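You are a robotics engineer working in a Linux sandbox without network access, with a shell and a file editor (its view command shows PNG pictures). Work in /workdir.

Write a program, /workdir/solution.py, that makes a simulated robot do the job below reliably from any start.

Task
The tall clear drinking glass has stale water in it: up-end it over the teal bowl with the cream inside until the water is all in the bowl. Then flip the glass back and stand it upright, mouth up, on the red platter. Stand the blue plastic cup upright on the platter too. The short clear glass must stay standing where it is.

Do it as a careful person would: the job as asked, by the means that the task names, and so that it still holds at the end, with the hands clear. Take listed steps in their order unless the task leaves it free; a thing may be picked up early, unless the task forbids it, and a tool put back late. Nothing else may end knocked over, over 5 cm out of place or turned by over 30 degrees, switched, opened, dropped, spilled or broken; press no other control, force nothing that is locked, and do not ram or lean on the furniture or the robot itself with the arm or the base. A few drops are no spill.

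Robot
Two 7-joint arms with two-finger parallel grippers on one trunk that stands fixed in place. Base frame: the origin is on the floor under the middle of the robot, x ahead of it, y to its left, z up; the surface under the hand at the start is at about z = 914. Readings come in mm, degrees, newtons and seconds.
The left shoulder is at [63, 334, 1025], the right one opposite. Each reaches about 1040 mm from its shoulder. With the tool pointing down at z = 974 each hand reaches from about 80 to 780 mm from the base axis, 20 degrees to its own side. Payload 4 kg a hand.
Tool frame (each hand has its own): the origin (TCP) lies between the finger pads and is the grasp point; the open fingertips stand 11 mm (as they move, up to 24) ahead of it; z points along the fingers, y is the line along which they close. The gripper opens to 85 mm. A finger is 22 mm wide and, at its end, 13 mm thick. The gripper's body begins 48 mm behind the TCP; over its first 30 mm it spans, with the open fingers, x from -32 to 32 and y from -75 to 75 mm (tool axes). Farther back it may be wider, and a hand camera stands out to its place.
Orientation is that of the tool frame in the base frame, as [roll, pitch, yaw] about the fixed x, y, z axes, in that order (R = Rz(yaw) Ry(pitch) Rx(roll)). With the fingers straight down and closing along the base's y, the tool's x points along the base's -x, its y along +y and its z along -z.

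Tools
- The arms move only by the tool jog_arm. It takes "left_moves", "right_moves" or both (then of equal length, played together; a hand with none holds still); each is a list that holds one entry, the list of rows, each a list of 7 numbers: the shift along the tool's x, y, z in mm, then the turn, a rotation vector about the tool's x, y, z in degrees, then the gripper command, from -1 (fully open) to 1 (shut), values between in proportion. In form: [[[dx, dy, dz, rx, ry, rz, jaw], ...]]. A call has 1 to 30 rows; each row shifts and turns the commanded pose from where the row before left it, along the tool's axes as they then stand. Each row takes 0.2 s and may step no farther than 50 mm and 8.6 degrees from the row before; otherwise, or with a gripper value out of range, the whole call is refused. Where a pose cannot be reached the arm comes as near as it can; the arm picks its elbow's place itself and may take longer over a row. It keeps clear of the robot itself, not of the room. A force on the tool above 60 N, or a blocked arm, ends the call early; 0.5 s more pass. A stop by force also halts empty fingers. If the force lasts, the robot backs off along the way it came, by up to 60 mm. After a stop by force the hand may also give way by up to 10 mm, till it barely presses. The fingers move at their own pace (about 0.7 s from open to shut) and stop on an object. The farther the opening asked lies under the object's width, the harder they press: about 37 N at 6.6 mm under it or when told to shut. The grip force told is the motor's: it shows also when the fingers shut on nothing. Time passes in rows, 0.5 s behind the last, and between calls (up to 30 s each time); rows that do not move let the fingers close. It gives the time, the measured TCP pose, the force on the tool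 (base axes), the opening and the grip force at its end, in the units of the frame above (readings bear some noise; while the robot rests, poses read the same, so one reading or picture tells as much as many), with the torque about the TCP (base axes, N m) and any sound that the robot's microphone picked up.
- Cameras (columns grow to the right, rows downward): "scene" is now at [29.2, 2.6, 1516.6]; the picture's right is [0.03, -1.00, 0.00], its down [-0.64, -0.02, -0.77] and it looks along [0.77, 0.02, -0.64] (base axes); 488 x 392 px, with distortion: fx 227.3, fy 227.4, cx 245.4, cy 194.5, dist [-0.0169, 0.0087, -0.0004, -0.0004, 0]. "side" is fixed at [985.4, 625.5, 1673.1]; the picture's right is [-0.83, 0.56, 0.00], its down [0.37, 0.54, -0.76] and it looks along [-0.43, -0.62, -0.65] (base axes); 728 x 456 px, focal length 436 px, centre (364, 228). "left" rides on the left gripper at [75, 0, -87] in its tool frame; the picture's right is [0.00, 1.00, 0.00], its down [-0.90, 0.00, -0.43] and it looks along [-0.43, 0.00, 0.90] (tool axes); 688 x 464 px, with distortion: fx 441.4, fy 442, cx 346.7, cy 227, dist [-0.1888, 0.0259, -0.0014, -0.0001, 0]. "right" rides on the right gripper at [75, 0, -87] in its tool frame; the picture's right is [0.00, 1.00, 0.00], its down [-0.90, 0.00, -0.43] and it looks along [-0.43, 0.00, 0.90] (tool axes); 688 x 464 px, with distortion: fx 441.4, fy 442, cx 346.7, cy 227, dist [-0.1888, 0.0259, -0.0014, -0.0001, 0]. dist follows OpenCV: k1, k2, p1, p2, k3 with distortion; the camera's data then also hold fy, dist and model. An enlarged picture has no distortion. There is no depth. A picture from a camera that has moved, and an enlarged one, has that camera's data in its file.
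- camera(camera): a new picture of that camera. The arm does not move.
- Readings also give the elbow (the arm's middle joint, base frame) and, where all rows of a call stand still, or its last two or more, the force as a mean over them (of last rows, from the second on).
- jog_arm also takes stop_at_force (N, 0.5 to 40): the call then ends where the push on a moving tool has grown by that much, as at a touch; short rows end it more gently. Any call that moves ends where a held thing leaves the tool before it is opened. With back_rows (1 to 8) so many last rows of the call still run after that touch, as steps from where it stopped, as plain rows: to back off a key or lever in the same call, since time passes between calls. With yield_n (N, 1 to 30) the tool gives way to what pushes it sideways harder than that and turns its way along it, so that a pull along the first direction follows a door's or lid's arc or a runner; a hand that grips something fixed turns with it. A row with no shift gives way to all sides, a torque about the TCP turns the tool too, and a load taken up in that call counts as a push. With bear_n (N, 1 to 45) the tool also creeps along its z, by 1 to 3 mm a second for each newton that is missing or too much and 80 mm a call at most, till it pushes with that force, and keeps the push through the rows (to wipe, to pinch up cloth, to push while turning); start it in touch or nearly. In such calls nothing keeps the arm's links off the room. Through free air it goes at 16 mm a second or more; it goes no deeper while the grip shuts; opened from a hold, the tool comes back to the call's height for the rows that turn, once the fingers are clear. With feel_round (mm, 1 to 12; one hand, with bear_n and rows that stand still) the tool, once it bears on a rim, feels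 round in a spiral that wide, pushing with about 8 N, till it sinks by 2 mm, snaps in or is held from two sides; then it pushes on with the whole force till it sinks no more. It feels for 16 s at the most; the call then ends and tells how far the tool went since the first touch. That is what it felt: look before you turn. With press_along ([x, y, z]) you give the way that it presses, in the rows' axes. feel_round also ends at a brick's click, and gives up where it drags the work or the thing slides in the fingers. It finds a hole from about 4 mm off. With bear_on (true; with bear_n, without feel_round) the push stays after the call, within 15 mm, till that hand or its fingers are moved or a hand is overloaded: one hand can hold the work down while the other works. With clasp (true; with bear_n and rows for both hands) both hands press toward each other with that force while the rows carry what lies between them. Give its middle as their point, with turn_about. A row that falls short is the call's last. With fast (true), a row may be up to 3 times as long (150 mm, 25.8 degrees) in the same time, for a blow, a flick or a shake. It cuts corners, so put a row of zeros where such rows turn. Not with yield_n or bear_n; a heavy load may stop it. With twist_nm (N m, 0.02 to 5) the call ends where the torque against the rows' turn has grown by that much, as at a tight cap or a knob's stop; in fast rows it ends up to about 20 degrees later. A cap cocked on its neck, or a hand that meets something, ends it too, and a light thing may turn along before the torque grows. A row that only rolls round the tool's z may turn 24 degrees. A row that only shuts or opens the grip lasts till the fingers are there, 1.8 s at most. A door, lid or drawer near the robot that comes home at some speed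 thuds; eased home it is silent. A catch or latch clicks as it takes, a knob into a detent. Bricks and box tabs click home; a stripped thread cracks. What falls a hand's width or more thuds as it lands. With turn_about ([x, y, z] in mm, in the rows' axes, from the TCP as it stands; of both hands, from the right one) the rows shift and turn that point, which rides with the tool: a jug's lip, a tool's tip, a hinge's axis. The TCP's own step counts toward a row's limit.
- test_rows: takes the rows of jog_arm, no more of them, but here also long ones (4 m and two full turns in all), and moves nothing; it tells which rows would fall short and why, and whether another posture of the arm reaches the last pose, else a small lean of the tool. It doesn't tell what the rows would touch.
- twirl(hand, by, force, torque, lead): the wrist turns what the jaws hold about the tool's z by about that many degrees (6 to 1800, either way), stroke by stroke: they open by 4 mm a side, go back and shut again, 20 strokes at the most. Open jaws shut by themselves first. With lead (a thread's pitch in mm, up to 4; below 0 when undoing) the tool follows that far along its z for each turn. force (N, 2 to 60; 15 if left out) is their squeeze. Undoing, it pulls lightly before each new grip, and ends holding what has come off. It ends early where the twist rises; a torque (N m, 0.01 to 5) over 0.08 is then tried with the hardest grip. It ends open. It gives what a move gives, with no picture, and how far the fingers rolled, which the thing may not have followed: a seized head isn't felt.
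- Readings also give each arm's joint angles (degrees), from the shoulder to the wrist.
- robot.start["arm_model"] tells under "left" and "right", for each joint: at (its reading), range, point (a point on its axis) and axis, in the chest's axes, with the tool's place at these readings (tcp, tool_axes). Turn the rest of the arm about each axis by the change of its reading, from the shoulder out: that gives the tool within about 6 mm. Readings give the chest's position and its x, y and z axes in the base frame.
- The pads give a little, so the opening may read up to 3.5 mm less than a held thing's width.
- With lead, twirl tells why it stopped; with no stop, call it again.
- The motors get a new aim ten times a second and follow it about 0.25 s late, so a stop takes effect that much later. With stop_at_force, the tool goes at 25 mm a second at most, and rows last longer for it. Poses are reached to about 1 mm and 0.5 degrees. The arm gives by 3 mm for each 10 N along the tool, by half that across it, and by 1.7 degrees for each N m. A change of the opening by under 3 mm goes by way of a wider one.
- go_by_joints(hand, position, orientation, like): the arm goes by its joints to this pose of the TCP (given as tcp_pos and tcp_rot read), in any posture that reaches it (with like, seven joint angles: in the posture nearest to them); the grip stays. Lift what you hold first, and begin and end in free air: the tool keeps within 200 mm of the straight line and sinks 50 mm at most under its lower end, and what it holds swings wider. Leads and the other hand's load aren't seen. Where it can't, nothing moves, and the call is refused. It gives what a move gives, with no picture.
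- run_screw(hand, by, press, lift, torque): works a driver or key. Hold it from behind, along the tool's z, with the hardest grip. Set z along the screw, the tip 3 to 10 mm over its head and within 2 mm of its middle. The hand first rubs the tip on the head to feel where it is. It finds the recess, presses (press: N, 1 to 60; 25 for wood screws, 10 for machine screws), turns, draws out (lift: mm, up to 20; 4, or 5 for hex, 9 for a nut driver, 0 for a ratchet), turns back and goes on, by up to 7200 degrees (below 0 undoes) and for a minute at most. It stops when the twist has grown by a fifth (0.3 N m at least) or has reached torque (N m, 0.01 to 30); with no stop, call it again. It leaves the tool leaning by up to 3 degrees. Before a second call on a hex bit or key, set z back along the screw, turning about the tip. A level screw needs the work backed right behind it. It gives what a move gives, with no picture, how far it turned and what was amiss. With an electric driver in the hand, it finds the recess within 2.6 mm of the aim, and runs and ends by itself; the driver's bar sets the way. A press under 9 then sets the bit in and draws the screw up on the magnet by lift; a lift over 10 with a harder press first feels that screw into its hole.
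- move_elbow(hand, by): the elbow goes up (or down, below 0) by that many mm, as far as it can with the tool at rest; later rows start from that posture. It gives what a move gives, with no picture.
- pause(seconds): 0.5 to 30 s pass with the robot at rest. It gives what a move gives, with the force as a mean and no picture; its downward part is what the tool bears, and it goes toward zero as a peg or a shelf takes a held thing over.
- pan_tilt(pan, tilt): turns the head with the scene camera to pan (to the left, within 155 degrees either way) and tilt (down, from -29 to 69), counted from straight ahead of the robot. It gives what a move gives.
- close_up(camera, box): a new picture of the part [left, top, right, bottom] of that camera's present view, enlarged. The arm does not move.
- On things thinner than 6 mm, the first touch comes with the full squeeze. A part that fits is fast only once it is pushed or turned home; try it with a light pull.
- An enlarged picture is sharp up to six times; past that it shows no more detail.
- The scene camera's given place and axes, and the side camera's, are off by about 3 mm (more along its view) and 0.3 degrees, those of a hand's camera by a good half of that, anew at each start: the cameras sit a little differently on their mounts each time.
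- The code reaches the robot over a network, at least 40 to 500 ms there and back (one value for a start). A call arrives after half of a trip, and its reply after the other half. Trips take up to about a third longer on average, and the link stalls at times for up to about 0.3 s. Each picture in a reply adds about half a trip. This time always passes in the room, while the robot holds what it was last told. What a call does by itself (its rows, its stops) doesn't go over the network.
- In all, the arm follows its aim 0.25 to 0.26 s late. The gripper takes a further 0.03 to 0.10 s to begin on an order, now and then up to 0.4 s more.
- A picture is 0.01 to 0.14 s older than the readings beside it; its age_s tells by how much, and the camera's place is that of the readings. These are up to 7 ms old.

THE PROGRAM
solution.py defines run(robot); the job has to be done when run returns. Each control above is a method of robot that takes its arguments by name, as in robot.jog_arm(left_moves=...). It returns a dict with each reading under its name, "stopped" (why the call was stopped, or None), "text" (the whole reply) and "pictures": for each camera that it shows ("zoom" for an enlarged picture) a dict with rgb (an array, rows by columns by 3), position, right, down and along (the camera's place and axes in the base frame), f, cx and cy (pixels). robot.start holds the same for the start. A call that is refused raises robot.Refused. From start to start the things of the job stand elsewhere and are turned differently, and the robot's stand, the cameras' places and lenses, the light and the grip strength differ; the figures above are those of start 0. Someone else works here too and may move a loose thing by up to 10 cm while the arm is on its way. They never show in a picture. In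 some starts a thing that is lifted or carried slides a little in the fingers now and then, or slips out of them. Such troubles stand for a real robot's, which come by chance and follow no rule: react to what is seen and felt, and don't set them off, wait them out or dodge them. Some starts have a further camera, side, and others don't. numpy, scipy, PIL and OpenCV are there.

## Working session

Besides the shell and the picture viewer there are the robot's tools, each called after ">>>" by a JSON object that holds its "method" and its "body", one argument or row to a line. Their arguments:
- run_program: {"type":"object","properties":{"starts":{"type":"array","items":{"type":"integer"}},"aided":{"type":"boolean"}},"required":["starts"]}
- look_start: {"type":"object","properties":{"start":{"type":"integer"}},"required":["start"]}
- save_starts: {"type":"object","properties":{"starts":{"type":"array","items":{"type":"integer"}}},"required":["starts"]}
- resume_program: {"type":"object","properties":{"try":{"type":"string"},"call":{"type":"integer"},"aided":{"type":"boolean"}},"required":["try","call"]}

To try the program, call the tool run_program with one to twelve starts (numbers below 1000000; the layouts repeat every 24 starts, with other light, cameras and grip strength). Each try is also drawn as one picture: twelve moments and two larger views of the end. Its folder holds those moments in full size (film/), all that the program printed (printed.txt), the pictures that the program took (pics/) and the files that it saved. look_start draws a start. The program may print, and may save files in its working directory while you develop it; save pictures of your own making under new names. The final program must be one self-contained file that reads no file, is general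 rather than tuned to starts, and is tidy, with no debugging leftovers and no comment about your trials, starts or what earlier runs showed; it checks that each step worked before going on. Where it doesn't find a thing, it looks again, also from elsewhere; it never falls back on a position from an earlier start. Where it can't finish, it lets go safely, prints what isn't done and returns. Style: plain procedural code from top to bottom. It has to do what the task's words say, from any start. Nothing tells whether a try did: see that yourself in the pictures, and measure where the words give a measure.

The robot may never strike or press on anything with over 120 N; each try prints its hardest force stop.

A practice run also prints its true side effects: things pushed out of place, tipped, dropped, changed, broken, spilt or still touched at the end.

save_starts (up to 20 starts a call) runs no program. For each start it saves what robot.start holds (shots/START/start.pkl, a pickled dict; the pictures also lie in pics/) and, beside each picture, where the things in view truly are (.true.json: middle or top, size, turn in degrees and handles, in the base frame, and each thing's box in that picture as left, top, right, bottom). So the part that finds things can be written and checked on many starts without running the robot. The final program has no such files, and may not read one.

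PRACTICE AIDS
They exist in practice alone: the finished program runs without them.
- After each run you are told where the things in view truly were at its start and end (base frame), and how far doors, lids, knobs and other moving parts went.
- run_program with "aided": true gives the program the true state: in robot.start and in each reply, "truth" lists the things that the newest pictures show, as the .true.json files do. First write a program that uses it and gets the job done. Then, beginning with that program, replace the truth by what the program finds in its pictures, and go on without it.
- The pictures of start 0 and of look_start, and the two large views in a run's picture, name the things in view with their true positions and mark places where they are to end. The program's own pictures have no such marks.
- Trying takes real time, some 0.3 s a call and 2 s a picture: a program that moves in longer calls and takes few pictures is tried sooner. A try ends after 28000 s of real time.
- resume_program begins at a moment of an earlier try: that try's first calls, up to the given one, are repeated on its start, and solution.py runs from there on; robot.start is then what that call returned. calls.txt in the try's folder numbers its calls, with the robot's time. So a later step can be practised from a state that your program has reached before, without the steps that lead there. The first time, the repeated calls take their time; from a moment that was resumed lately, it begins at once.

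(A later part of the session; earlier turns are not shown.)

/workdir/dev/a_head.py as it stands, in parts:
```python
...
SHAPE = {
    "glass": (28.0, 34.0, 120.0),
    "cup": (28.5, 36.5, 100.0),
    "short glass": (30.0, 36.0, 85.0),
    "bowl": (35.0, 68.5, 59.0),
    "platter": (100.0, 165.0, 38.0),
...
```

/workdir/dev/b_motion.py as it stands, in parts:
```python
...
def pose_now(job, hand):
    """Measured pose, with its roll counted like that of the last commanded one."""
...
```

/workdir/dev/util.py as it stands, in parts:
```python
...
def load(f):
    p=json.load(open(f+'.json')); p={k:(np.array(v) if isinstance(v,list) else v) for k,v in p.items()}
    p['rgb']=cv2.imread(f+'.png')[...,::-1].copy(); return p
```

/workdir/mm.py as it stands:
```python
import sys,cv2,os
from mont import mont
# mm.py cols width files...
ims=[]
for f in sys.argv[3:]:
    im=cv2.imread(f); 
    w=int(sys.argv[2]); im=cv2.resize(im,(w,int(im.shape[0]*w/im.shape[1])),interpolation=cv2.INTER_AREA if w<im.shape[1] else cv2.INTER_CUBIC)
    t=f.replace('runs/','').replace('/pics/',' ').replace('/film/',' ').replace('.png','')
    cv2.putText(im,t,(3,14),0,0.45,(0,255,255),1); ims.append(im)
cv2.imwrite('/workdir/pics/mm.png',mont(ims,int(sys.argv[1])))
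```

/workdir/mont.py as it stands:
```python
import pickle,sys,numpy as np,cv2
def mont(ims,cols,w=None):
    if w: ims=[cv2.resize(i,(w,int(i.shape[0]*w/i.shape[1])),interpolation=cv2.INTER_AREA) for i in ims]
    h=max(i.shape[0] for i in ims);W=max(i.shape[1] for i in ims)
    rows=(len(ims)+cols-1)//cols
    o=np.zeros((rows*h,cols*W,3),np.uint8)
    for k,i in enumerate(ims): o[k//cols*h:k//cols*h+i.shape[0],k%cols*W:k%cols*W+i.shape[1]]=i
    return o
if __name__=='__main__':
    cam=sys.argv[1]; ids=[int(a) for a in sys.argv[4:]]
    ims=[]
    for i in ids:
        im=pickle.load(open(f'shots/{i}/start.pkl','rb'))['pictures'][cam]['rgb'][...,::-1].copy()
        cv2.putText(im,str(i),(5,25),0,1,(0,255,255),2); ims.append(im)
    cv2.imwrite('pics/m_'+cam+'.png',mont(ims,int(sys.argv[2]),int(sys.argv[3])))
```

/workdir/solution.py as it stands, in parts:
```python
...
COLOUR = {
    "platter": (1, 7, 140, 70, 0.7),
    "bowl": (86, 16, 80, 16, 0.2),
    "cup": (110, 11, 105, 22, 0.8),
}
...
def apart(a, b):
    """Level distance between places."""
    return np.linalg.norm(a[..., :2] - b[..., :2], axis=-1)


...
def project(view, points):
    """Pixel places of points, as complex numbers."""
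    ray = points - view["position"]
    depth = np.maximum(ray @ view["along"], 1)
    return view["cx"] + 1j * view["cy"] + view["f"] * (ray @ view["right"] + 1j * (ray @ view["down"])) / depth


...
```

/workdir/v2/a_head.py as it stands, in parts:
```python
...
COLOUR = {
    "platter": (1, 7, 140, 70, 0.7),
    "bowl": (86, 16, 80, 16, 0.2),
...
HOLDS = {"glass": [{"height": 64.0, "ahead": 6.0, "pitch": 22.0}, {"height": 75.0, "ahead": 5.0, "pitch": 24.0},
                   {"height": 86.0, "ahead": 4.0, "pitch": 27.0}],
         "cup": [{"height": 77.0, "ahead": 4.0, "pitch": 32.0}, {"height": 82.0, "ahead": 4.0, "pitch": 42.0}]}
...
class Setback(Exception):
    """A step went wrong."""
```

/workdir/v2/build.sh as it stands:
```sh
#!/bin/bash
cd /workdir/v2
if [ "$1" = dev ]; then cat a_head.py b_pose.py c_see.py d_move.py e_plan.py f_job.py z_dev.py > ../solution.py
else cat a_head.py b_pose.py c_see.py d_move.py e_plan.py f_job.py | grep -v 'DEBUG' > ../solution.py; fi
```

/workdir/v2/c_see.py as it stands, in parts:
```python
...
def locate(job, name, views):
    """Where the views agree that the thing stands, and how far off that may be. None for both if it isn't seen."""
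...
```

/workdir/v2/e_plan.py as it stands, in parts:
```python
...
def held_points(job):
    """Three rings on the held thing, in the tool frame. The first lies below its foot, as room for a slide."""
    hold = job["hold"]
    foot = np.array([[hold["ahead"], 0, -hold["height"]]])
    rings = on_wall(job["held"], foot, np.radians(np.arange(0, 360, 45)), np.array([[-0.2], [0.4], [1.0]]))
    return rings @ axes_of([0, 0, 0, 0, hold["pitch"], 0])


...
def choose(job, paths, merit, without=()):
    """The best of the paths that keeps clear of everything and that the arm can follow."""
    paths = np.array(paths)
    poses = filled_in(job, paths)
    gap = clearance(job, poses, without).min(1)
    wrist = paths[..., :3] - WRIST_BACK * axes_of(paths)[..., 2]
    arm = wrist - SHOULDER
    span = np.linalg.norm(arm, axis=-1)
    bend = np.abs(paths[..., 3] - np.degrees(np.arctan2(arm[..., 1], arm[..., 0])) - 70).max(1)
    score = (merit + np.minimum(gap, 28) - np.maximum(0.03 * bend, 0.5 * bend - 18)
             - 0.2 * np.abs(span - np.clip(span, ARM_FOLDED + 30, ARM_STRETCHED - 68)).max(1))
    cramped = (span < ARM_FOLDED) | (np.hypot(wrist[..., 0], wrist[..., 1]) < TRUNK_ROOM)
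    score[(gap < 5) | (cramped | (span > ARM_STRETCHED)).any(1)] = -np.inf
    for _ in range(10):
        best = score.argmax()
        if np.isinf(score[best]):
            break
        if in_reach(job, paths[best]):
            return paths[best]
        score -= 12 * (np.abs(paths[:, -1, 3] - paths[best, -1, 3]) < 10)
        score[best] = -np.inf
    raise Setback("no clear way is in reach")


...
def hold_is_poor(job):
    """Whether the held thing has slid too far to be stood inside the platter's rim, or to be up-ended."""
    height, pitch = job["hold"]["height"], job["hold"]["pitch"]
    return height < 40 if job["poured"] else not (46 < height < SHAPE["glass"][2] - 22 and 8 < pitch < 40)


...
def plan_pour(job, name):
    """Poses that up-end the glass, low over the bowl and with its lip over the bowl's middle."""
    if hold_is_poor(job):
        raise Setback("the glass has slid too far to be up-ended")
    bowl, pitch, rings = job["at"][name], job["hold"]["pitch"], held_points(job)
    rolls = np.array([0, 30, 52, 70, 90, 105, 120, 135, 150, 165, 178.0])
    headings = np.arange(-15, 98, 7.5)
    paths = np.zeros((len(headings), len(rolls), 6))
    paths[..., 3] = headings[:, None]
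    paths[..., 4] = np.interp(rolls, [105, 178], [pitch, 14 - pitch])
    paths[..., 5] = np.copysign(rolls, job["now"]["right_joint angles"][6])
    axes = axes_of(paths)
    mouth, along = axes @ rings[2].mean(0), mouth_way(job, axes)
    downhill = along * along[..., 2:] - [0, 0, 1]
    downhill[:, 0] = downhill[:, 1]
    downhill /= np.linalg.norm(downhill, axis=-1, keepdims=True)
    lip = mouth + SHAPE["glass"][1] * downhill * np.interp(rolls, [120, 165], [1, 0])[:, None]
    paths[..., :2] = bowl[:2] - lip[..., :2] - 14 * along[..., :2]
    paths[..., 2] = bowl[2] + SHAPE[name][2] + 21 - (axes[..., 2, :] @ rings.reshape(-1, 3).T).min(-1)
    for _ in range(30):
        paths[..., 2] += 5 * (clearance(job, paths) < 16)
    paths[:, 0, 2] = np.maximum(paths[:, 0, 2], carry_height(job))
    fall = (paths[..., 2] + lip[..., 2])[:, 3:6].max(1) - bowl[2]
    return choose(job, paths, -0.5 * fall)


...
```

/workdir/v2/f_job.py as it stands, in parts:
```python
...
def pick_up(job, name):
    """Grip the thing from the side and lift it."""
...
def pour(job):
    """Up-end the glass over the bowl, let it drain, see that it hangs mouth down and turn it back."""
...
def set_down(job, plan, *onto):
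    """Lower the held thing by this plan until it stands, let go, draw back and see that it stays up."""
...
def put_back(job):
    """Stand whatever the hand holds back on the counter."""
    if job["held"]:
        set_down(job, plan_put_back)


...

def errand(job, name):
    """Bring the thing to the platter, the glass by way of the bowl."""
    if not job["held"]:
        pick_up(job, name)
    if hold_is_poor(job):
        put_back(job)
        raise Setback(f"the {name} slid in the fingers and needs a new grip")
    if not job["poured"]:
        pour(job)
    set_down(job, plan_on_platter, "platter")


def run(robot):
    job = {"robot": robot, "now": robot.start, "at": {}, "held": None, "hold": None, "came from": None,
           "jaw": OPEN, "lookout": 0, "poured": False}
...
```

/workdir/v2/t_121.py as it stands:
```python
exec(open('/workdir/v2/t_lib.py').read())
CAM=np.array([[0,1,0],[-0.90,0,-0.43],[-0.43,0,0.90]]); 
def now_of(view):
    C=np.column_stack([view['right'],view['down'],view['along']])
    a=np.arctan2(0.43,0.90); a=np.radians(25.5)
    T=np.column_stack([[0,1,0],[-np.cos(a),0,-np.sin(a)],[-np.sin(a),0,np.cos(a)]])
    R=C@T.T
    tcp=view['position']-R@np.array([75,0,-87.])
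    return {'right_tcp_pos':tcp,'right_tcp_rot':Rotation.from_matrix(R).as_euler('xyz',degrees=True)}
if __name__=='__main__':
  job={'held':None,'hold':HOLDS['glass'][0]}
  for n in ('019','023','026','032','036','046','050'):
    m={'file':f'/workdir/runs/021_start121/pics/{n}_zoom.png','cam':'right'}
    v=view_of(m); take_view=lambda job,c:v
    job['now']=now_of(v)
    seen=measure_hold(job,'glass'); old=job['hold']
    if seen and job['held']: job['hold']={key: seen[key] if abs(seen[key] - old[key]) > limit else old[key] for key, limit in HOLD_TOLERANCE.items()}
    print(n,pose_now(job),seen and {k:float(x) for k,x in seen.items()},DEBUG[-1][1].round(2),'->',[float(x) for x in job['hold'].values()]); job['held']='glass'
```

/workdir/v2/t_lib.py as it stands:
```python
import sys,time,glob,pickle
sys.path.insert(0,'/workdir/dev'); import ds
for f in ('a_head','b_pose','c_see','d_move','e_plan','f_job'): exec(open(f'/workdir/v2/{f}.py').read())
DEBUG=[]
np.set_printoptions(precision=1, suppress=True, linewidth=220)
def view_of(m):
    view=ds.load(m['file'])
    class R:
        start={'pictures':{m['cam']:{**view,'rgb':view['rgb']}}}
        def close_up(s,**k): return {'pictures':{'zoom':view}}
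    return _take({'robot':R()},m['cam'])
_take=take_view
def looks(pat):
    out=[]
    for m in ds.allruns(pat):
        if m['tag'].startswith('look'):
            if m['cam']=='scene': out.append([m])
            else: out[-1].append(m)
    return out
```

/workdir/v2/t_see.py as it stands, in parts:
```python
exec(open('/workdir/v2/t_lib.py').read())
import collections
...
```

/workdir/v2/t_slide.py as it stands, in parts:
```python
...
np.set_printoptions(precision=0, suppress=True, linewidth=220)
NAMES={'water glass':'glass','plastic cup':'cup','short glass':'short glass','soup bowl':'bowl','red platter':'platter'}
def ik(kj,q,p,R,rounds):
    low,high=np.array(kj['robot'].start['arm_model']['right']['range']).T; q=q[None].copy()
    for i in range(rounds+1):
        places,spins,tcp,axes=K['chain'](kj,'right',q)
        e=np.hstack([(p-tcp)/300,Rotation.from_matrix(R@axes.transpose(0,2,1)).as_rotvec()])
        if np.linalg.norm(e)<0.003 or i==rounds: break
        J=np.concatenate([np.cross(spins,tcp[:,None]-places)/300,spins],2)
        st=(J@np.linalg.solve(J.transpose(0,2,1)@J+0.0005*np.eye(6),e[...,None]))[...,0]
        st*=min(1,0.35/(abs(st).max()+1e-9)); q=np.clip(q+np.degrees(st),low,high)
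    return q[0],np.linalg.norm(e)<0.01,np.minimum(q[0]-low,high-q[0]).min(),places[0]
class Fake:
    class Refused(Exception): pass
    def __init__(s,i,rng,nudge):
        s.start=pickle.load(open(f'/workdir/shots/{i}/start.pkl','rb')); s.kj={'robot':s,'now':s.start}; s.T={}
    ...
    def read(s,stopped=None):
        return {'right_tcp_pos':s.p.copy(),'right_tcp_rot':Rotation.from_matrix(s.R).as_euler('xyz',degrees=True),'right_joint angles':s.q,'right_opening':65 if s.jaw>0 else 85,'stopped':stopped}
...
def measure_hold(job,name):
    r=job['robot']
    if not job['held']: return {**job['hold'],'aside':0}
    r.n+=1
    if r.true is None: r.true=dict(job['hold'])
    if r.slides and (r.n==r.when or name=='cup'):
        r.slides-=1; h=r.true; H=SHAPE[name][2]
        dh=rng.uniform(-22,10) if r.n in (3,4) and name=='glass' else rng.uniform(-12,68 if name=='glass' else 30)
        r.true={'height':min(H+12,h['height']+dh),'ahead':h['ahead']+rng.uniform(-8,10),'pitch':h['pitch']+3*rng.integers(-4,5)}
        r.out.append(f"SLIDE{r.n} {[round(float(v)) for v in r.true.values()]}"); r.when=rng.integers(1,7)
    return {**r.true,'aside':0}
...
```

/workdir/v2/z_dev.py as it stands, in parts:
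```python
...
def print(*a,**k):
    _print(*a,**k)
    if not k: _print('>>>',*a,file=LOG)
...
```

View /workdir/pics/mm.png

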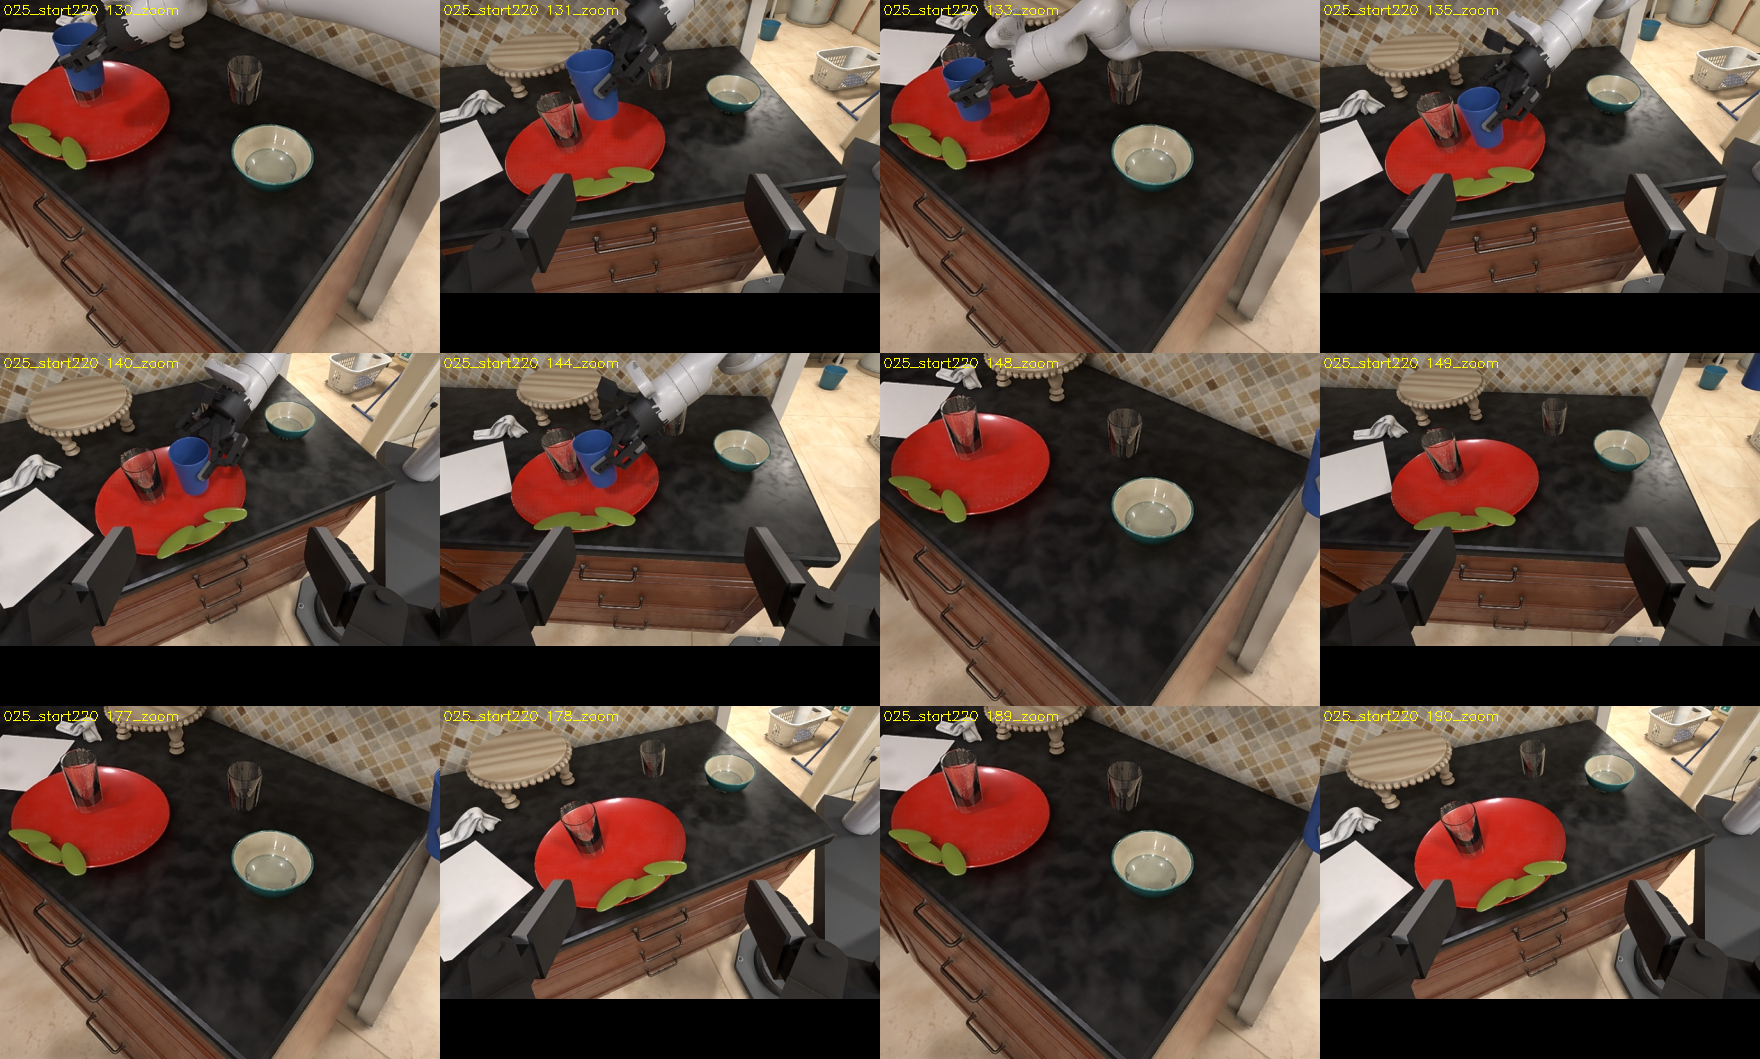

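```bash
cd /workdir && cat > v2/t_220b.py <<'E'
exec(open('/workdir/v2/t_121.py').read().split("if __name__")[0])
P='/workdir/runs/025_start220/pics/'
true={'platter':[704,193,914],'bowl':[522,-140,914],'glass':[754,209,920],'short glass':[742,-120,914]}
job={'held':'cup','hold':HOLDS['cup'][0]}
for n in (126,129,153,158,182,228,233):
    v=view_of({'file':P+f'{n}_zoom.png','cam':'right'}); take_view=lambda j,c:v; job['now']=now_of(v)
    r=measure_hold(job,'cup'); print(n,pose_now(job),r and [float(x) for x in r.values()],DEBUG[-1][1].round(2))
job={'at':{k:np.array(v,float) for k,v in true.items()}}
for a,b in ((177,178),(183,184),(189,190),(194,195)):
    views=[view_of({'file':P+f'{a}_zoom.png','cam':'scene'}),view_of({'file':P+f'{b}_zoom.png','cam':'left'})]
    o=[]
    for name in true:
        r=locate(job,name,views); d=DEBUG[-1]
        o.append(f"{name} {None if r[0] is None else (r[0]-true[name])} {d[1]:.2f}")
    print(a,*o,sep='  ')
E
python v2/t_220b.py; P=runs/025_start220/pics; python mm.py 4 400 $P/126_zoom.png $P/153_zoom.png $P/158_zoom.png $P/182_zoom.png $P/228_zoom.png $P/233_zoom.png $P/184_zoom.png $P/235_zoom.png
```

```text
126 [ 388.1   70.1 1111.6   89.8   31.9    0. ] [72.0, 4.5, 32.0, 0.0] 0.94
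129 [ 656.9  174.  1109.5   67.9   32.1    0.1] [72.0, 4.5, 32.0, 0.0] 0.92
153 [ 660.9  171.6 1109.8   67.4   32.    -0.2] [54.0, 6.0, 26.0, 0.0] 0.91
158 [ 665.1  172.3 1090.5   74.8   32.1    0.1] [54.0, 6.0, 26.0, 0.0] 0.93
182 [ 655.2  193.3 1124.8   74.8   32.1   -0.2] [42.0, 7.5, 23.0, 0.0] 0.89
228 [ 387.6   69.  1107.9   89.7   23.    -0.1] [38.0, 10.5, 23.0, 0.0] 0.91
233 [ 386.6   63.1 1110.5   83.    23.    -0. ] [38.0, 12.0, 23.0, -1.5] 0.93
177  platter [2.2 1.5 0. ] 0.88  bowl [ 1.6 -2.1 -0. ] 1.30  glass [ 7.8 -3.2  0. ] 0.74  short glass [ 4.7 -5.   0. ] 0.74
183  platter [ 2.4  3.1 -0. ] 0.61  bowl [ 1.6 -2.1  0. ] 1.29  glass [ 8.  -4.1  0. ] 0.54  short glass [-1.3  4.7  0. ] 0.39
189  platter [ 2.2  1.5 -0. ] 0.89  bowl [ 1.6 -2.8  0. ] 1.29  glass [ 8.2 -3.6  0. ] 0.76  short glass [ 5.1 -5.8  0. ] 0.74
194  platter [2.2 1.5 0. ] 0.89  bowl [ 1.6 -2.8  0. ] 1.29  glass [ 7.8 -3.3  0. ] 0.74  short glass [ 4.7 -5.   0. ] 0.73
```

View /workdir/pics/mm.png

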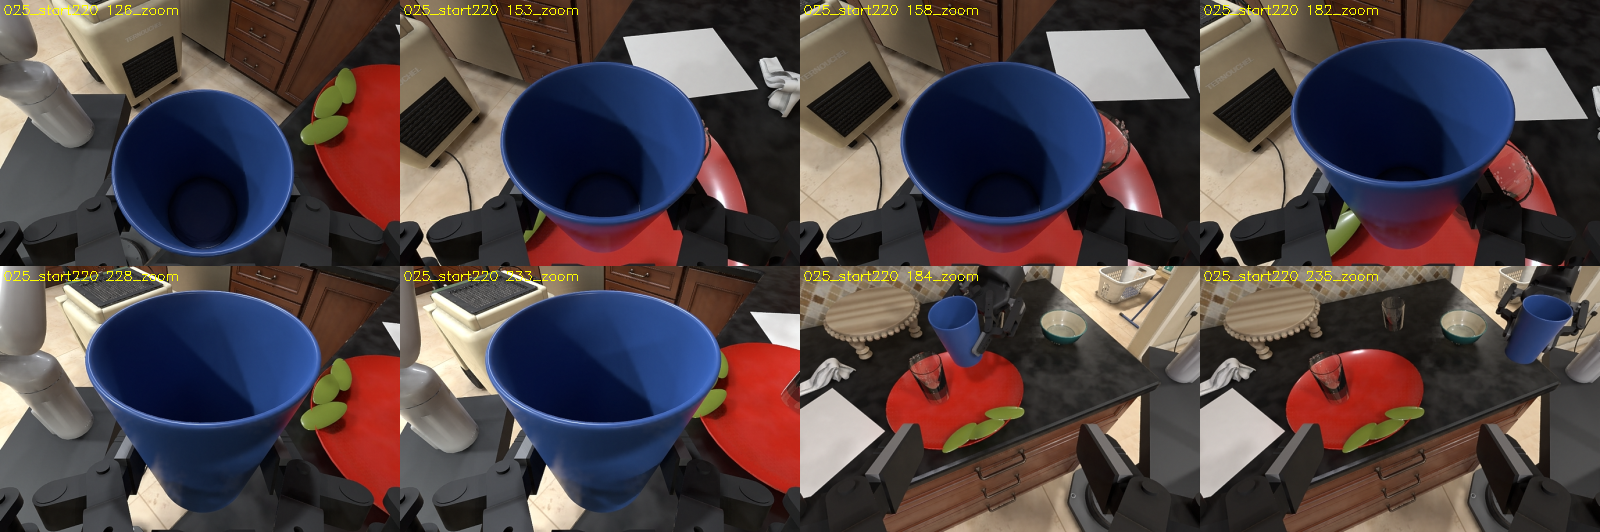

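```bash
cd /workdir && cp solution.py v2/solution_025.py && cat > v2/t_marg.py <<'E'
exec(open('/workdir/v2/t_lib.py').read())
import json,os
from multiprocessing import Pool
cv2.setNumThreads(1)
def groups(d):
    L=[l.split()[-1] for l in open(d+'/calls.txt')]; F=sorted(glob.glob(d+'/pics/*_zoom.png')); k=0; G=[]; prev=None
    for l in L:
        if l!='close_up': prev=None; continue
        p=json.load(open(F[k].replace('.png','.json')))['position']; cam='scene' if p[2]>1450 else 'left' if p[1]>300 and p[0]<560 and p[2]>1290 else 'right'
        if cam=='scene': G.append([{'file':F[k],'cam':cam}])
        elif prev in('scene','left'): G[-1].append({'file':F[k],'cam':cam})
        prev=cam; k+=1
    return G
def one(d):
    G=groups(d); job={'at':{}}; views=[view_of(m) for m in G[0]]
    for n in ('platter','bowl'): job['at'][n]=locate(job,n,views)[0]
    out=[]
    for g in G[1:]:
        if len(g)!=2: continue
        views=[view_of(m) for m in g]; row=[g[0]['file'][14:-9]]
        for share in (0.7,0.5,0.35):
            COLOUR['platter']=COLOUR['platter'][:4]+(share,)
            p,e=locate(job,'platter',views); row+=[DEBUG[-1][1],np.nan if p is None else apart(p,job['at']['platter'])]
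        p,e=locate(job,'bowl',views); row+=[DEBUG[-1][1],np.nan if p is None else apart(p,job['at']['bowl'])]
        out.append(row)
    COLOUR['platter']=COLOUR['platter'][:4]+(0.7,)
    return out
with Pool(2) as P: R=sum(P.map(one,sorted(glob.glob('/workdir/runs/02[345]_*'))),[])
A=np.array([r[1:] for r in R]); print(len(A))
for k,l in enumerate(('platter .7','platter .5','platter .35','bowl')):
    print(l,'support',np.percentile(A[:,2*k],[0,2,5,10,25,50]).round(2).tolist(),'missed',np.isnan(A[:,2*k+1]).sum(),'err',np.nanpercentile(A[:,2*k+1],[50,90,98,100]).round(1).tolist())
for i in np.argsort(A[:,0])[:14]: print(R[i][0],A[i].round(2).tolist())
for i in np.argsort(A[:,6])[:3]: print('bowl',R[i][0],A[i,6:].round(2).tolist())
E
OMP_NUM_THREADS=1 timeout 570 python v2/t_marg.py
```

```text
232
platter .7 support [0.16, 0.26, 0.33, 0.56, 0.78, 1.01] missed 12 err [2.9, 6.0, 8.7, 14.0]
platter .5 support [0.41, 0.48, 0.55, 0.69, 0.85, 1.03] missed 0 err [2.5, 5.4, 7.8, 11.3]
platter .35 support [0.49, 0.55, 0.59, 0.7, 0.85, 1.03] missed 0 err [2.5, 5.5, 7.8, 10.8]
bowl support [0.38, 0.55, 0.62, 0.72, 1.2, 1.29] missed 0 err [3.3, 5.7, 8.5, 10.1]
025_start220/pics/139 [0.16, nan, 0.42, 9.35, 0.49, 9.35, 1.28, 2.25]
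025_start220/pics/172 [0.16, nan, 0.41, 6.46, 0.53, 3.11, 1.27, 2.25]
024_start208/pics/102 [0.22, nan, 0.5, 2.01, 0.57, 5.35, 1.35, 2.04]
024_start208/pics/104 [0.22, nan, 0.51, 3.5, 0.58, 6.98, 1.35, 2.57]
025_start220/pics/168 [0.26, nan, 0.46, 2.25, 0.54, 2.89, 1.25, 3.99]
025_start220/pics/163 [0.26, nan, 0.5, 3.9, 0.57, 2.66, 1.27, 3.97]
025_start220/pics/165 [0.26, nan, 0.5, 3.94, 0.58, 2.69, 1.27, 3.97]
025_start220/pics/143 [0.26, nan, 0.5, 3.12, 0.56, 2.62, 1.26, 3.97]
023_start28/pics/131 [0.26, nan, 0.51, 2.62, 0.56, 0.91, 1.3, 2.17]
025_start220/pics/136 [0.27, nan, 0.47, 0.83, 0.52, 0.45, 1.29, 3.84]
025_start220/pics/133 [0.27, nan, 0.47, 1.2, 0.52, 2.07, 1.26, 3.99]
023_start28/pics/133 [0.27, nan, 0.48, 2.1, 0.56, 0.9, 1.3, 2.21]
024_start208/pics/107 [0.37, 11.64, 0.58, 5.41, 0.64, 7.11, 1.22, 1.19]
025_start221/pics/057 [0.45, 1.47, 0.65, 7.98, 0.65, 7.98, 1.24, 3.04]
bowl 025_start221/pics/033 [0.38, 2.87]
bowl 025_start214/pics/033 [0.45, 10.13]
bowl 025_start216/pics/033 [0.49, 1.96]
```

```bash
cd /workdir && python - <<'E'
import re
def sub(f,a,b):
    s=open(f).read(); assert s.count(a)==1,(f,a,s.count(a)); open(f,'w').write(s.replace(a,b))
a='/workdir/v2/a_head.py'; e='/workdir/v2/e_plan.py'; f='/workdir/v2/f_job.py'
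sub(a,'"platter": (1, 7, 140, 70, 0.7)','"platter": (1, 7, 140, 70, 0.4)')
sub(a,'''    """A step went wrong."""
''','''    """A step went wrong."""


class NoWay(Setback):
    """The next step can't be planned as things stand."""
''')
sub(e,'raise Setback("no clear way is in reach")','raise NoWay("no clear way is in reach")')
s=open(e).read(); m=re.search(r'def hold_is_poor\(job\):.*?\n\n\n',s,re.S); open(e,'w').write(s.replace(m.group(0),''))
sub(e,'''    if hold_is_poor(job):
        raise Setback("the glass has slid too far to be up-ended")
    bowl, pitch, rings = job["at"][name], job["hold"]["pitch"], held_points(job)
''','''    bowl, pitch, rings = job["at"][name], job["hold"]["pitch"], held_points(job)
    if not (46 < job["hold"]["height"] < SHAPE["glass"][2] - 22 and 8 < pitch < 40):
        raise NoWay("the glass has slid too far in the fingers to be up-ended")
''')
s=open(f).read(); m=re.search(r'def errand\(job, name\):.*?\n\n\n',s,re.S)
open(f,'w').write(s.replace(m.group(0),'''def errand(job, name):
    """Bring the thing to the platter, the glass by way of the bowl. Put it back for a new grip if this one won't do."""
    if not job["held"]:
        pick_up(job, name)
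    try:
        if not job["poured"]:
            pour(job)
        set_down(job, plan_on_platter, "platter")
    except NoWay:
        put_back(job)
        raise


'''))
s=open('/workdir/v2/t_marg.py').read()
open('/workdir/v2/t_marg2.py','w').write(s[:s.index('def one(d)')]+'''
def one(d):
    G=[g for g in groups(d) if len(g)==3]; job={'at':{}}; out=[]
    for k,g in enumerate(G):
        views=[view_of(m) for m in g]; row=[g[0]['file'][14:-9]]
        for n in SHAPE:
            p,e=locate(job,n,views); s=DEBUG[-1][1:3]
            if p is None or s[0]<0.5:
                j2={'at':{a:b for a,b in job['at'].items() if a!=n}}; p2,e2=locate(j2,n,views)
                if p2 is not None and DEBUG[-1][1]>s[0]+0.1: p=p2; job['at'][n]=p; p,e=locate(job,n,views); s=DEBUG[-1][1:3]
            if p is not None: job['at'][n]=p
            row+=list(s)
        out.append(row)
    return out
with Pool(2) as P: R=sum(P.map(one,sorted(glob.glob('/workdir/runs/02[45]_*'))),[])
A=np.array([r[1:] for r in R]); print(len(A))
for k,l in enumerate(SHAPE):
    print(l,'support',np.percentile(A[:,2*k],[0,2,5,10,25,50]).round(2).tolist(),'second max',A[:,2*k+1].max().round(2),[(R[i][0],float(A[i,2*k].round(2))) for i in np.argsort(A[:,2*k])[:2]])
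''')
E
v2/build.sh; awk 'length>120' solution.py; OMP_NUM_THREADS=1 timeout 570 python v2/t_marg2.py
```

```text
176
platter support [0.93, 0.96, 1.02, 1.09, 1.28, 1.48] second max 1.09 [('024_start208/pics/069', 0.93), ('024_start208/pics/083', 0.93)]
bowl support [0.44, 0.63, 0.76, 0.92, 1.21, 1.35] second max 0.31 [('025_start214/pics/012', 0.44), ('025_start220/pics/038', 0.57)]
cup support [0.8, 1.02, 1.11, 1.14, 1.28, 1.66] second max 0.31 [('024_start201/pics/102', 0.8), ('024_start204/pics/107', 0.83)]
glass support [0.69, 0.75, 0.77, 0.94, 1.04, 1.15] second max 0.54 [('025_start221/pics/109', 0.69), ('024_start208/pics/083', 0.69)]
short glass support [0.21, 0.24, 0.28, 0.35, 0.53, 0.68] second max 0.29 [('025_start221/pics/077', 0.21), ('024_start202/pics/077', 0.22)]
```

```bash
cd /workdir && sed -i "s/rng.uniform(-12,68 if name=='glass' else 30)/(rng.uniform(-12,68) if name=='glass' else rng.uniform(-40,30))/" v2/t_slide.py; export OMP_NUM_THREADS=1; (timeout 560 python v2/t_slide.py 0 5 2 > /tmp/a.txt 2>&1 &  timeout 560 python v2/t_slide.py 1 2 2 > /tmp/b.txt 2>&1; wait); grep -v "ok$" /tmp/a.txt /tmp/b.txt | cut -c1-340
```

```text
/tmp/a.txt:bad 0 of 48
/tmp/b.txt:bad 0 of 48
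```

```bash
cd /workdir && python - <<'E'
s=open('/workdir/v2/t_marg.py').read()
open('/workdir/v2/t_first.py','w').write(s[:s.index('def one(d)')]+'''
NAMES={'water glass':'glass','plastic cup':'cup','short glass':'short glass','soup bowl':'bowl','red platter':'platter'}
def one(d):
    T={}
    for f in glob.glob(f"/workdir/shots/{int(d.split('start')[1])%24}/pics/*.true.json"):
        for t in json.load(open(f))['things']:
            if t['name'] in NAMES: T[NAMES[t['name']]]=np.array(t['centre'])
    views=[view_of(m) for m in groups(d)[0]]; job={'at':{}}; row=[]
    for n in SHAPE:
        job['at'][n]=locate(job,n,views)[0]; row+=[apart(job['at'][n],T[n]),DEBUG[-1][1]]
    return row
with Pool(2) as P: A=np.array(P.map(one,sorted(glob.glob('/workdir/runs/02[45]_*'))))
for k,l in enumerate(SHAPE): print(l,'err mean/max',A[:,2*k].mean().round(1),A[:,2*k].max().round(1),'least support',A[:,2*k+1].min().round(2))
''')
E
OMP_NUM_THREADS=1 python v2/t_first.py; md5sum solution.py; diff v2/solution_025.py solution.py
```

```text
platter err mean/max 2.7 5.3 least support 1.39
bowl err mean/max 2.4 4.1 least support 1.19
cup err mean/max 2.4 4.0 least support 1.34
glass err mean/max 1.9 4.0 least support 0.86
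short glass err mean/max 3.5 7.2 least support 0.63
8f108ff989d9733eb8ef9f6fe431ef76  solution.py
33c33
<     "platter": (1, 7, 140, 70, 0.7),
---
>     "platter": (1, 7, 140, 70, 0.4),
69a70,73
> class NoWay(Setback):
>     """The next step can't be planned as things stand."""
> 
> 
371c375
<     raise Setback("no clear way is in reach")
---
>     raise NoWay("no clear way is in reach")
400,405d403
< def hold_is_poor(job):
<     """Whether the held thing has slid too far to be stood inside the platter's rim, or to be up-ended."""
<     height, pitch = job["hold"]["height"], job["hold"]["pitch"]
<     return height < 40 if job["poured"] else not (46 < height < SHAPE["glass"][2] - 22 and 8 < pitch < 40)
< 
< 
413,414d410
<     if hold_is_poor(job):
<         raise Setback("the glass has slid too far to be up-ended")
415a412,413
>     if not (46 < job["hold"]["height"] < SHAPE["glass"][2] - 22 and 8 < pitch < 40):
>         raise NoWay("the glass has slid too far in the fingers to be up-ended")
618c616
<     """Bring the thing to the platter, the glass by way of the bowl."""
---
>     """Bring the thing to the platter, the glass by way of the bowl. Put it back for a new grip if this one won't do."""
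621c619,623
<     if hold_is_poor(job):
---
>     try:
>         if not job["poured"]:
>             pour(job)
>         set_down(job, plan_on_platter, "platter")
>     except NoWay:
623,626c625
<         raise Setback(f"the {name} slid in the fingers and needs a new grip")
<     if not job["poured"]:
<         pour(job)
<     set_down(job, plan_on_platter, "platter")
---
>         raise
```

>>> {"method": "run_program", "body": {
  "starts": [220,208]
}}

```text
start 220: the program ran to its end; ended at 178 s after 89 calls; force stops 0; side effects: none; picture: runs/026_start220/film.png
truly, at the start (base frame, mm): water glass middle [417.0, -64.0, 974.0], turned -135.0 degrees; soup bowl middle [522.0, -140.0, 944.0], turned -124.0 degrees; red platter middle [704.0, 193.0, 933.0], turned 48.0 degrees; plastic cup middle [388.0, 70.0, 964.0], turned 43.0 degrees; short glass middle [742.0, -120.0, 957.0], turned -135.0 degrees
truly, at the end (base frame, mm): water glass middle [758.0, 212.0, 980.0], turned 174.0 degrees; soup bowl middle [522.0, -140.0, 944.0], turned -124.0 degrees; red platter middle [704.0, 193.0, 933.0], turned 48.0 degrees; plastic cup middle [659.0, 174.0, 970.0], turned 19.0 degrees; short glass middle [742.0, -120.0, 957.0], turned -135.0 degrees
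truly, parts that move: wide top drawer slides from 0 (shut) to 453 (open) mm: 0 at the start, 0 to 0 on the way, 0 at the end
Done: the water is in the bowl, and the glass and the cup stand on the platter.

start 208: the program ran to its end; ended at 153 s after 90 calls; force stops 0; side effects: none; picture: runs/026_start208/film.png
truly, at the start (base frame, mm): water glass middle [488.0, -64.0, 974.0], turned -135.0 degrees; soup bowl middle [638.0, -109.0, 944.0], turned -33.0 degrees; red platter middle [757.0, 205.0, 933.0], turned 137.0 degrees; plastic cup middle [522.0, 113.0, 964.0], turned 12.0 degrees; short glass middle [813.0, -120.0, 957.0], turned -135.0 degrees
truly, at the end (base frame, mm): water glass middle [799.0, 243.0, 980.0], turned -143.0 degrees; soup bowl middle [638.0, -109.0, 944.0], turned -33.0 degrees; red platter middle [757.0, 205.0, 933.0], turned 137.0 degrees; plastic cup middle [718.0, 177.0, 970.0], turned -17.0 degrees; short glass middle [813.0, -120.0, 957.0], turned -135.0 degrees
truly, parts that move: wide top drawer slides from 0 (shut) to 453 (open) mm: 0 at the start, 0 to 0 on the way, 0 at the end
Done: the water is in the bowl, and the glass and the cup stand on the platter.
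```

>>> {"method": "run_program", "body": {
  "starts": [300,301,302,303,304,305,306,307,308,309,310,311]
}}

```text
start 300: the program ran to its end; ended at 152 s after 90 calls; force stops 0; side effects: none; picture: runs/027_start300/film.png
truly, at the start (base frame, mm): water glass middle [488.0, -64.0, 974.0], turned -135.0 degrees; soup bowl middle [647.0, -194.0, 944.0], turned 136.0 degrees; red platter middle [792.0, 170.0, 933.0], turned -135.0 degrees; plastic cup middle [705.0, -73.0, 964.0], turned 58.0 degrees; short glass middle [813.0, -120.0, 957.0], turned -135.0 degrees
truly, at the end (base frame, mm): water glass middle [815.0, 212.0, 980.0], turned -150.0 degrees; soup bowl middle [647.0, -194.0, 944.0], turned 136.0 degrees; red platter middle [792.0, 170.0, 933.0], turned -135.0 degrees; plastic cup middle [782.0, 120.0, 970.0], turned 40.0 degrees; short glass middle [813.0, -120.0, 957.0], turned -135.0 degrees
truly, parts that move: wide top drawer slides from 0 (shut) to 453 (open) mm: 0 at the start, 0 to 0 on the way, 0 at the end
Done: the water is in the bowl, and the glass and the cup stand on the platter.

start 301: the program ran to its end; ended at 144 s after 95 calls; force stops 0; side effects: none; picture: runs/027_start301/film.png
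truly, at the start (base frame, mm): water glass middle [488.0, -64.0, 974.0], turned -135.0 degrees; soup bowl middle [651.0, -146.0, 944.0], turned -132.0 degrees; red platter middle [792.0, 170.0, 933.0], turned -135.0 degrees; plastic cup middle [533.0, 43.0, 964.0], turned -27.0 degrees; short glass middle [813.0, -120.0, 957.0], turned -135.0 degrees
truly, at the end (base frame, mm): water glass middle [840.0, 180.0, 980.0], turned -150.0 degrees; soup bowl middle [651.0, -146.0, 944.0], turned -132.0 degrees; red platter middle [792.0, 170.0, 933.0], turned -135.0 degrees; plastic cup middle [746.0, 145.0, 970.0], turned -43.0 degrees; short glass middle [813.0, -120.0, 957.0], turned -135.0 degrees
truly, parts that move: wide top drawer slides from 0 (shut) to 453 (open) mm: 0 at the start, 0 to 0 on the way, 0 at the end
Done: the water is in the bowl, and the glass and the cup stand on the platter.

start 302: the program ran to its end; ended at 149 s after 89 calls; force stops 0; side effects: none; picture: runs/027_start302/film.png
truly, at the start (base frame, mm): water glass middle [417.0, -64.0, 974.0], turned -135.0 degrees; soup bowl middle [575.0, -53.0, 944.0], turned 135.0 degrees; red platter middle [721.0, 170.0, 933.0], turned -135.0 degrees; plastic cup middle [426.0, 70.0, 964.0], turned -75.0 degrees; short glass middle [742.0, -120.0, 957.0], turned -135.0 degrees
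truly, at the end (base frame, mm): water glass middle [761.0, 206.0, 980.0], turned -141.0 degrees; soup bowl middle [575.0, -53.0, 944.0], turned 135.0 degrees; red platter middle [721.0, 170.0, 933.0], turned -135.0 degrees; plastic cup middle [685.0, 138.0, 970.0], turned -90.0 degrees; short glass middle [742.0, -120.0, 957.0], turned -135.0 degrees
truly, parts that move: wide top drawer slides from 0 (shut) to 453 (open) mm: 0 at the start, 0 to 0 on the way, 0 at the end
Done: the water is in the bowl, and the glass and the cup stand on the platter.

start 303: the program ran to its end; ended at 181 s after 89 calls; force stops 0; side effects: none; picture: runs/027_start303/film.png
truly, at the start (base frame, mm): water glass middle [417.0, -64.0, 974.0], turned -135.0 degrees; soup bowl middle [557.0, -175.0, 944.0], turned 77.0 degrees; red platter middle [721.0, 170.0, 933.0], turned -135.0 degrees; plastic cup middle [495.0, -3.0, 964.0], turned 85.0 degrees; short glass middle [742.0, -120.0, 957.0], turned -135.0 degrees
truly, at the end (base frame, mm): water glass middle [758.0, 204.0, 980.0], turned -148.0 degrees; soup bowl middle [557.0, -175.0, 944.0], turned 77.0 degrees; red platter middle [721.0, 170.0, 933.0], turned -135.0 degrees; plastic cup middle [684.0, 138.0, 970.0], turned 86.0 degrees; short glass middle [742.0, -120.0, 957.0], turned -135.0 degrees
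truly, parts that move: wide top drawer slides from 0 (shut) to 453 (open) mm: 0 at the start, 0 to 0 on the way, 0 at the end
Done: the water is in the bowl, and the glass and the cup stand on the platter.

start 304: the program ran to its end; ended at 143 s after 90 calls; force stops 0; side effects: none; picture: runs/027_start304/film.png
truly, at the start (base frame, mm): water glass middle [488.0, -64.0, 974.0], turned -135.0 degrees; soup bowl middle [638.0, -109.0, 944.0], turned -33.0 degrees; red platter middle [757.0, 205.0, 933.0], turned 137.0 degrees; plastic cup middle [522.0, 113.0, 964.0], turned 12.0 degrees; short glass middle [813.0, -120.0, 957.0], turned -135.0 degrees
truly, at the end (base frame, mm): water glass middle [795.0, 236.0, 980.0], turned -141.0 degrees; soup bowl middle [638.0, -109.0, 944.0], turned -33.0 degrees; red platter middle [757.0, 205.0, 933.0], turned 137.0 degrees; plastic cup middle [719.0, 173.0, 970.0], turned -18.0 degrees; short glass middle [813.0, -120.0, 957.0], turned -135.0 degrees
truly, parts that move: wide top drawer slides from 0 (shut) to 453 (open) mm: 0 at the start, 0 to 0 on the way, 0 at the end
Done: the water is in the bowl, and the glass and the cup stand on the platter.

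start 305: the program ran to its end; ended at 101 s after 55 calls; force stops 0; side effects: water glass n5 tipped; water glass n5 was dropped, not set down; picture: runs/027_start305/film.png
truly, at the start (base frame, mm): water glass middle [488.0, -134.0, 974.0], turned -135.0 degrees; soup bowl middle [648.0, -163.0, 944.0], turned -63.0 degrees; red platter middle [792.0, 99.0, 933.0], turned -135.0 degrees; plastic cup middle [467.0, -32.0, 964.0], turned -40.0 degrees; short glass middle [813.0, -191.0, 957.0], turned -135.0 degrees
truly, at the end (base frame, mm): water glass middle [667.0, -154.0, 979.0], turned -50.0 degrees; soup bowl middle [648.0, -163.0, 944.0], turned -64.0 degrees; red platter middle [792.0, 99.0, 933.0], turned -135.0 degrees; plastic cup middle [467.0, -32.0, 964.0], turned -40.0 degrees; short glass middle [813.0, -191.0, 957.0], turned -135.0 degrees
truly, parts that move: wide top drawer slides from 0 (shut) to 453 (open) mm: 0 at the start, 0 to 0 on the way, 0 at the end
Setback: stopped in row 15 (right hand): the held thing left the tool; the commanded pose is now the measured one
Not seen standing: glass
Not done: pour the water into the bowl; stand the glass on the platter; stand the cup on the platter

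start 306: the program ran to its end; ended at 143 s after 90 calls; force stops 0; side effects: none; picture: runs/027_start306/film.png
truly, at the start (base frame, mm): water glass middle [453.0, -28.0, 974.0], turned -135.0 degrees; soup bowl middle [602.0, -78.0, 944.0], turned -141.0 degrees; red platter middle [724.0, 211.0, 933.0], turned -130.0 degrees; plastic cup middle [520.0, 70.0, 964.0], turned 167.0 degrees; short glass middle [778.0, -85.0, 957.0], turned -135.0 degrees
truly, at the end (base frame, mm): water glass middle [763.0, 244.0, 980.0], turned -143.0 degrees; soup bowl middle [602.0, -78.0, 944.0], turned -141.0 degrees; red platter middle [724.0, 211.0, 933.0], turned -130.0 degrees; plastic cup middle [687.0, 183.0, 970.0], turned 162.0 degrees; short glass middle [778.0, -85.0, 957.0], turned -135.0 degrees
truly, parts that move: wide top drawer slides from 0 (shut) to 453 (open) mm: 0 at the start, 0 to 0 on the way, 0 at the end
Done: the water is in the bowl, and the glass and the cup stand on the platter.

start 307: the program ran to its end; ended at 175 s after 90 calls; force stops 0; side effects: none; picture: runs/027_start307/film.png
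truly, at the start (base frame, mm): water glass middle [488.0, -64.0, 974.0], turned -135.0 degrees; soup bowl middle [670.0, -216.0, 944.0], turned 132.0 degrees; red platter middle [792.0, 170.0, 933.0], turned -135.0 degrees; plastic cup middle [642.0, -18.0, 964.0], turned 129.0 degrees; short glass middle [813.0, -120.0, 957.0], turned -135.0 degrees
truly, at the end (base frame, mm): water glass middle [840.0, 185.0, 980.0], turned -142.0 degrees; soup bowl middle [670.0, -216.0, 944.0], turned 132.0 degrees; red platter middle [792.0, 170.0, 933.0], turned -135.0 degrees; plastic cup middle [759.0, 134.0, 970.0], turned 118.0 degrees; short glass middle [813.0, -120.0, 957.0], turned -135.0 degrees
truly, parts that move: wide top drawer slides from 0 (shut) to 453 (open) mm: 0 at the start, 0 to 0 on the way, 0 at the end
Done: the water is in the bowl, and the glass and the cup stand on the platter.

start 308: the program ran to its end; ended at 142 s after 89 calls; force stops 0; side effects: none; picture: runs/027_start308/film.png
truly, at the start (base frame, mm): water glass middle [453.0, -170.0, 974.0], turned -135.0 degrees; soup bowl middle [637.0, -307.0, 944.0], turned -88.0 degrees; red platter middle [733.0, 78.0, 933.0], turned -140.0 degrees; plastic cup middle [534.0, -66.0, 964.0], turned 170.0 degrees; short glass middle [778.0, -226.0, 957.0], turned -135.0 degrees
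truly, at the end (base frame, mm): water glass middle [771.0, 113.0, 980.0], turned -135.0 degrees; soup bowl middle [637.0, -307.0, 944.0], turned -88.0 degrees; red platter middle [733.0, 78.0, 933.0], turned -140.0 degrees; plastic cup middle [695.0, 48.0, 970.0], turned -178.0 degrees; short glass middle [778.0, -226.0, 957.0], turned -135.0 degrees
truly, parts that move: wide top drawer slides from 0 (shut) to 453 (open) mm: 0 at the start, 0 to 0 on the way, 0 at the end
Done: the water is in the bowl, and the glass and the cup stand on the platter.

start 309: the program ran to its end; ended at 132 s after 89 calls; force stops 0; side effects: none; picture: runs/027_start309/film.png
truly, at the start (base frame, mm): water glass middle [523.0, -99.0, 974.0], turned -135.0 degrees; soup bowl middle [716.0, -230.0, 944.0], turned -138.0 degrees; red platter middle [771.0, 136.0, 933.0], turned 121.0 degrees; plastic cup middle [597.0, -41.0, 964.0], turned 140.0 degrees; short glass middle [849.0, -155.0, 957.0], turned -135.0 degrees
truly, at the end (base frame, mm): water glass middle [810.0, 171.0, 980.0], turned -141.0 degrees; soup bowl middle [716.0, -230.0, 944.0], turned -138.0 degrees; red platter middle [771.0, 136.0, 933.0], turned 121.0 degrees; plastic cup middle [732.0, 110.0, 970.0], turned 142.0 degrees; short glass middle [849.0, -155.0, 957.0], turned -135.0 degrees
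truly, parts that move: wide top drawer slides from 0 (shut) to 453 (open) mm: 0 at the start, 0 to 0 on the way, 0 at the end
Done: the water is in the bowl, and the glass and the cup stand on the platter.

start 310: the program ran to its end; ended at 173 s after 121 calls; force stops 0; side effects: none; picture: runs/027_start310/film.png
truly, at the start (base frame, mm): water glass middle [453.0, -99.0, 974.0], turned -135.0 degrees; soup bowl middle [591.0, -140.0, 944.0], turned 44.0 degrees; red platter middle [757.0, 134.0, 933.0], turned -135.0 degrees; plastic cup middle [525.0, -18.0, 964.0], turned -177.0 degrees; short glass middle [778.0, -156.0, 957.0], turned -135.0 degrees
truly, at the end (base frame, mm): water glass middle [789.0, 189.0, 980.0], turned -142.0 degrees; soup bowl middle [591.0, -140.0, 944.0], turned 44.0 degrees; red platter middle [757.0, 134.0, 933.0], turned -135.0 degrees; plastic cup middle [733.0, 88.0, 970.0], turned 172.0 degrees; short glass middle [778.0, -156.0, 957.0], turned -135.0 degrees
truly, parts that move: wide top drawer slides from 0 (shut) to 453 (open) mm: 0 at the start, 0 to 0 on the way, 0 at the end
Setback: the glass has slid too far in the fingers to be up-ended
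Done: the water is in the bowl, and the glass and the cup stand on the platter.

start 311: the program ran to its end; ended at 133 s after 89 calls; force stops 0; side effects: none; picture: runs/027_start311/film.png
truly, at the start (base frame, mm): water glass middle [417.0, -134.0, 974.0], turned -135.0 degrees; soup bowl middle [554.0, -177.0, 944.0], turned 134.0 degrees; red platter middle [721.0, 99.0, 933.0], turned -135.0 degrees; plastic cup middle [459.0, 35.0, 964.0], turned -51.0 degrees; short glass middle [742.0, -191.0, 957.0], turned -135.0 degrees
truly, at the end (base frame, mm): water glass middle [768.0, 116.0, 980.0], turned -152.0 degrees; soup bowl middle [554.0, -177.0, 944.0], turned 134.0 degrees; red platter middle [721.0, 99.0, 933.0], turned -135.0 degrees; plastic cup middle [673.0, 81.0, 970.0], turned -68.0 degrees; short glass middle [742.0, -191.0, 957.0], turned -135.0 degrees
truly, parts that move: wide top drawer slides from 0 (shut) to 453 (open) mm: 0 at the start, 0 to 0 on the way, 0 at the end
Done: the water is in the bowl, and the glass and the cup stand on the platter.
```

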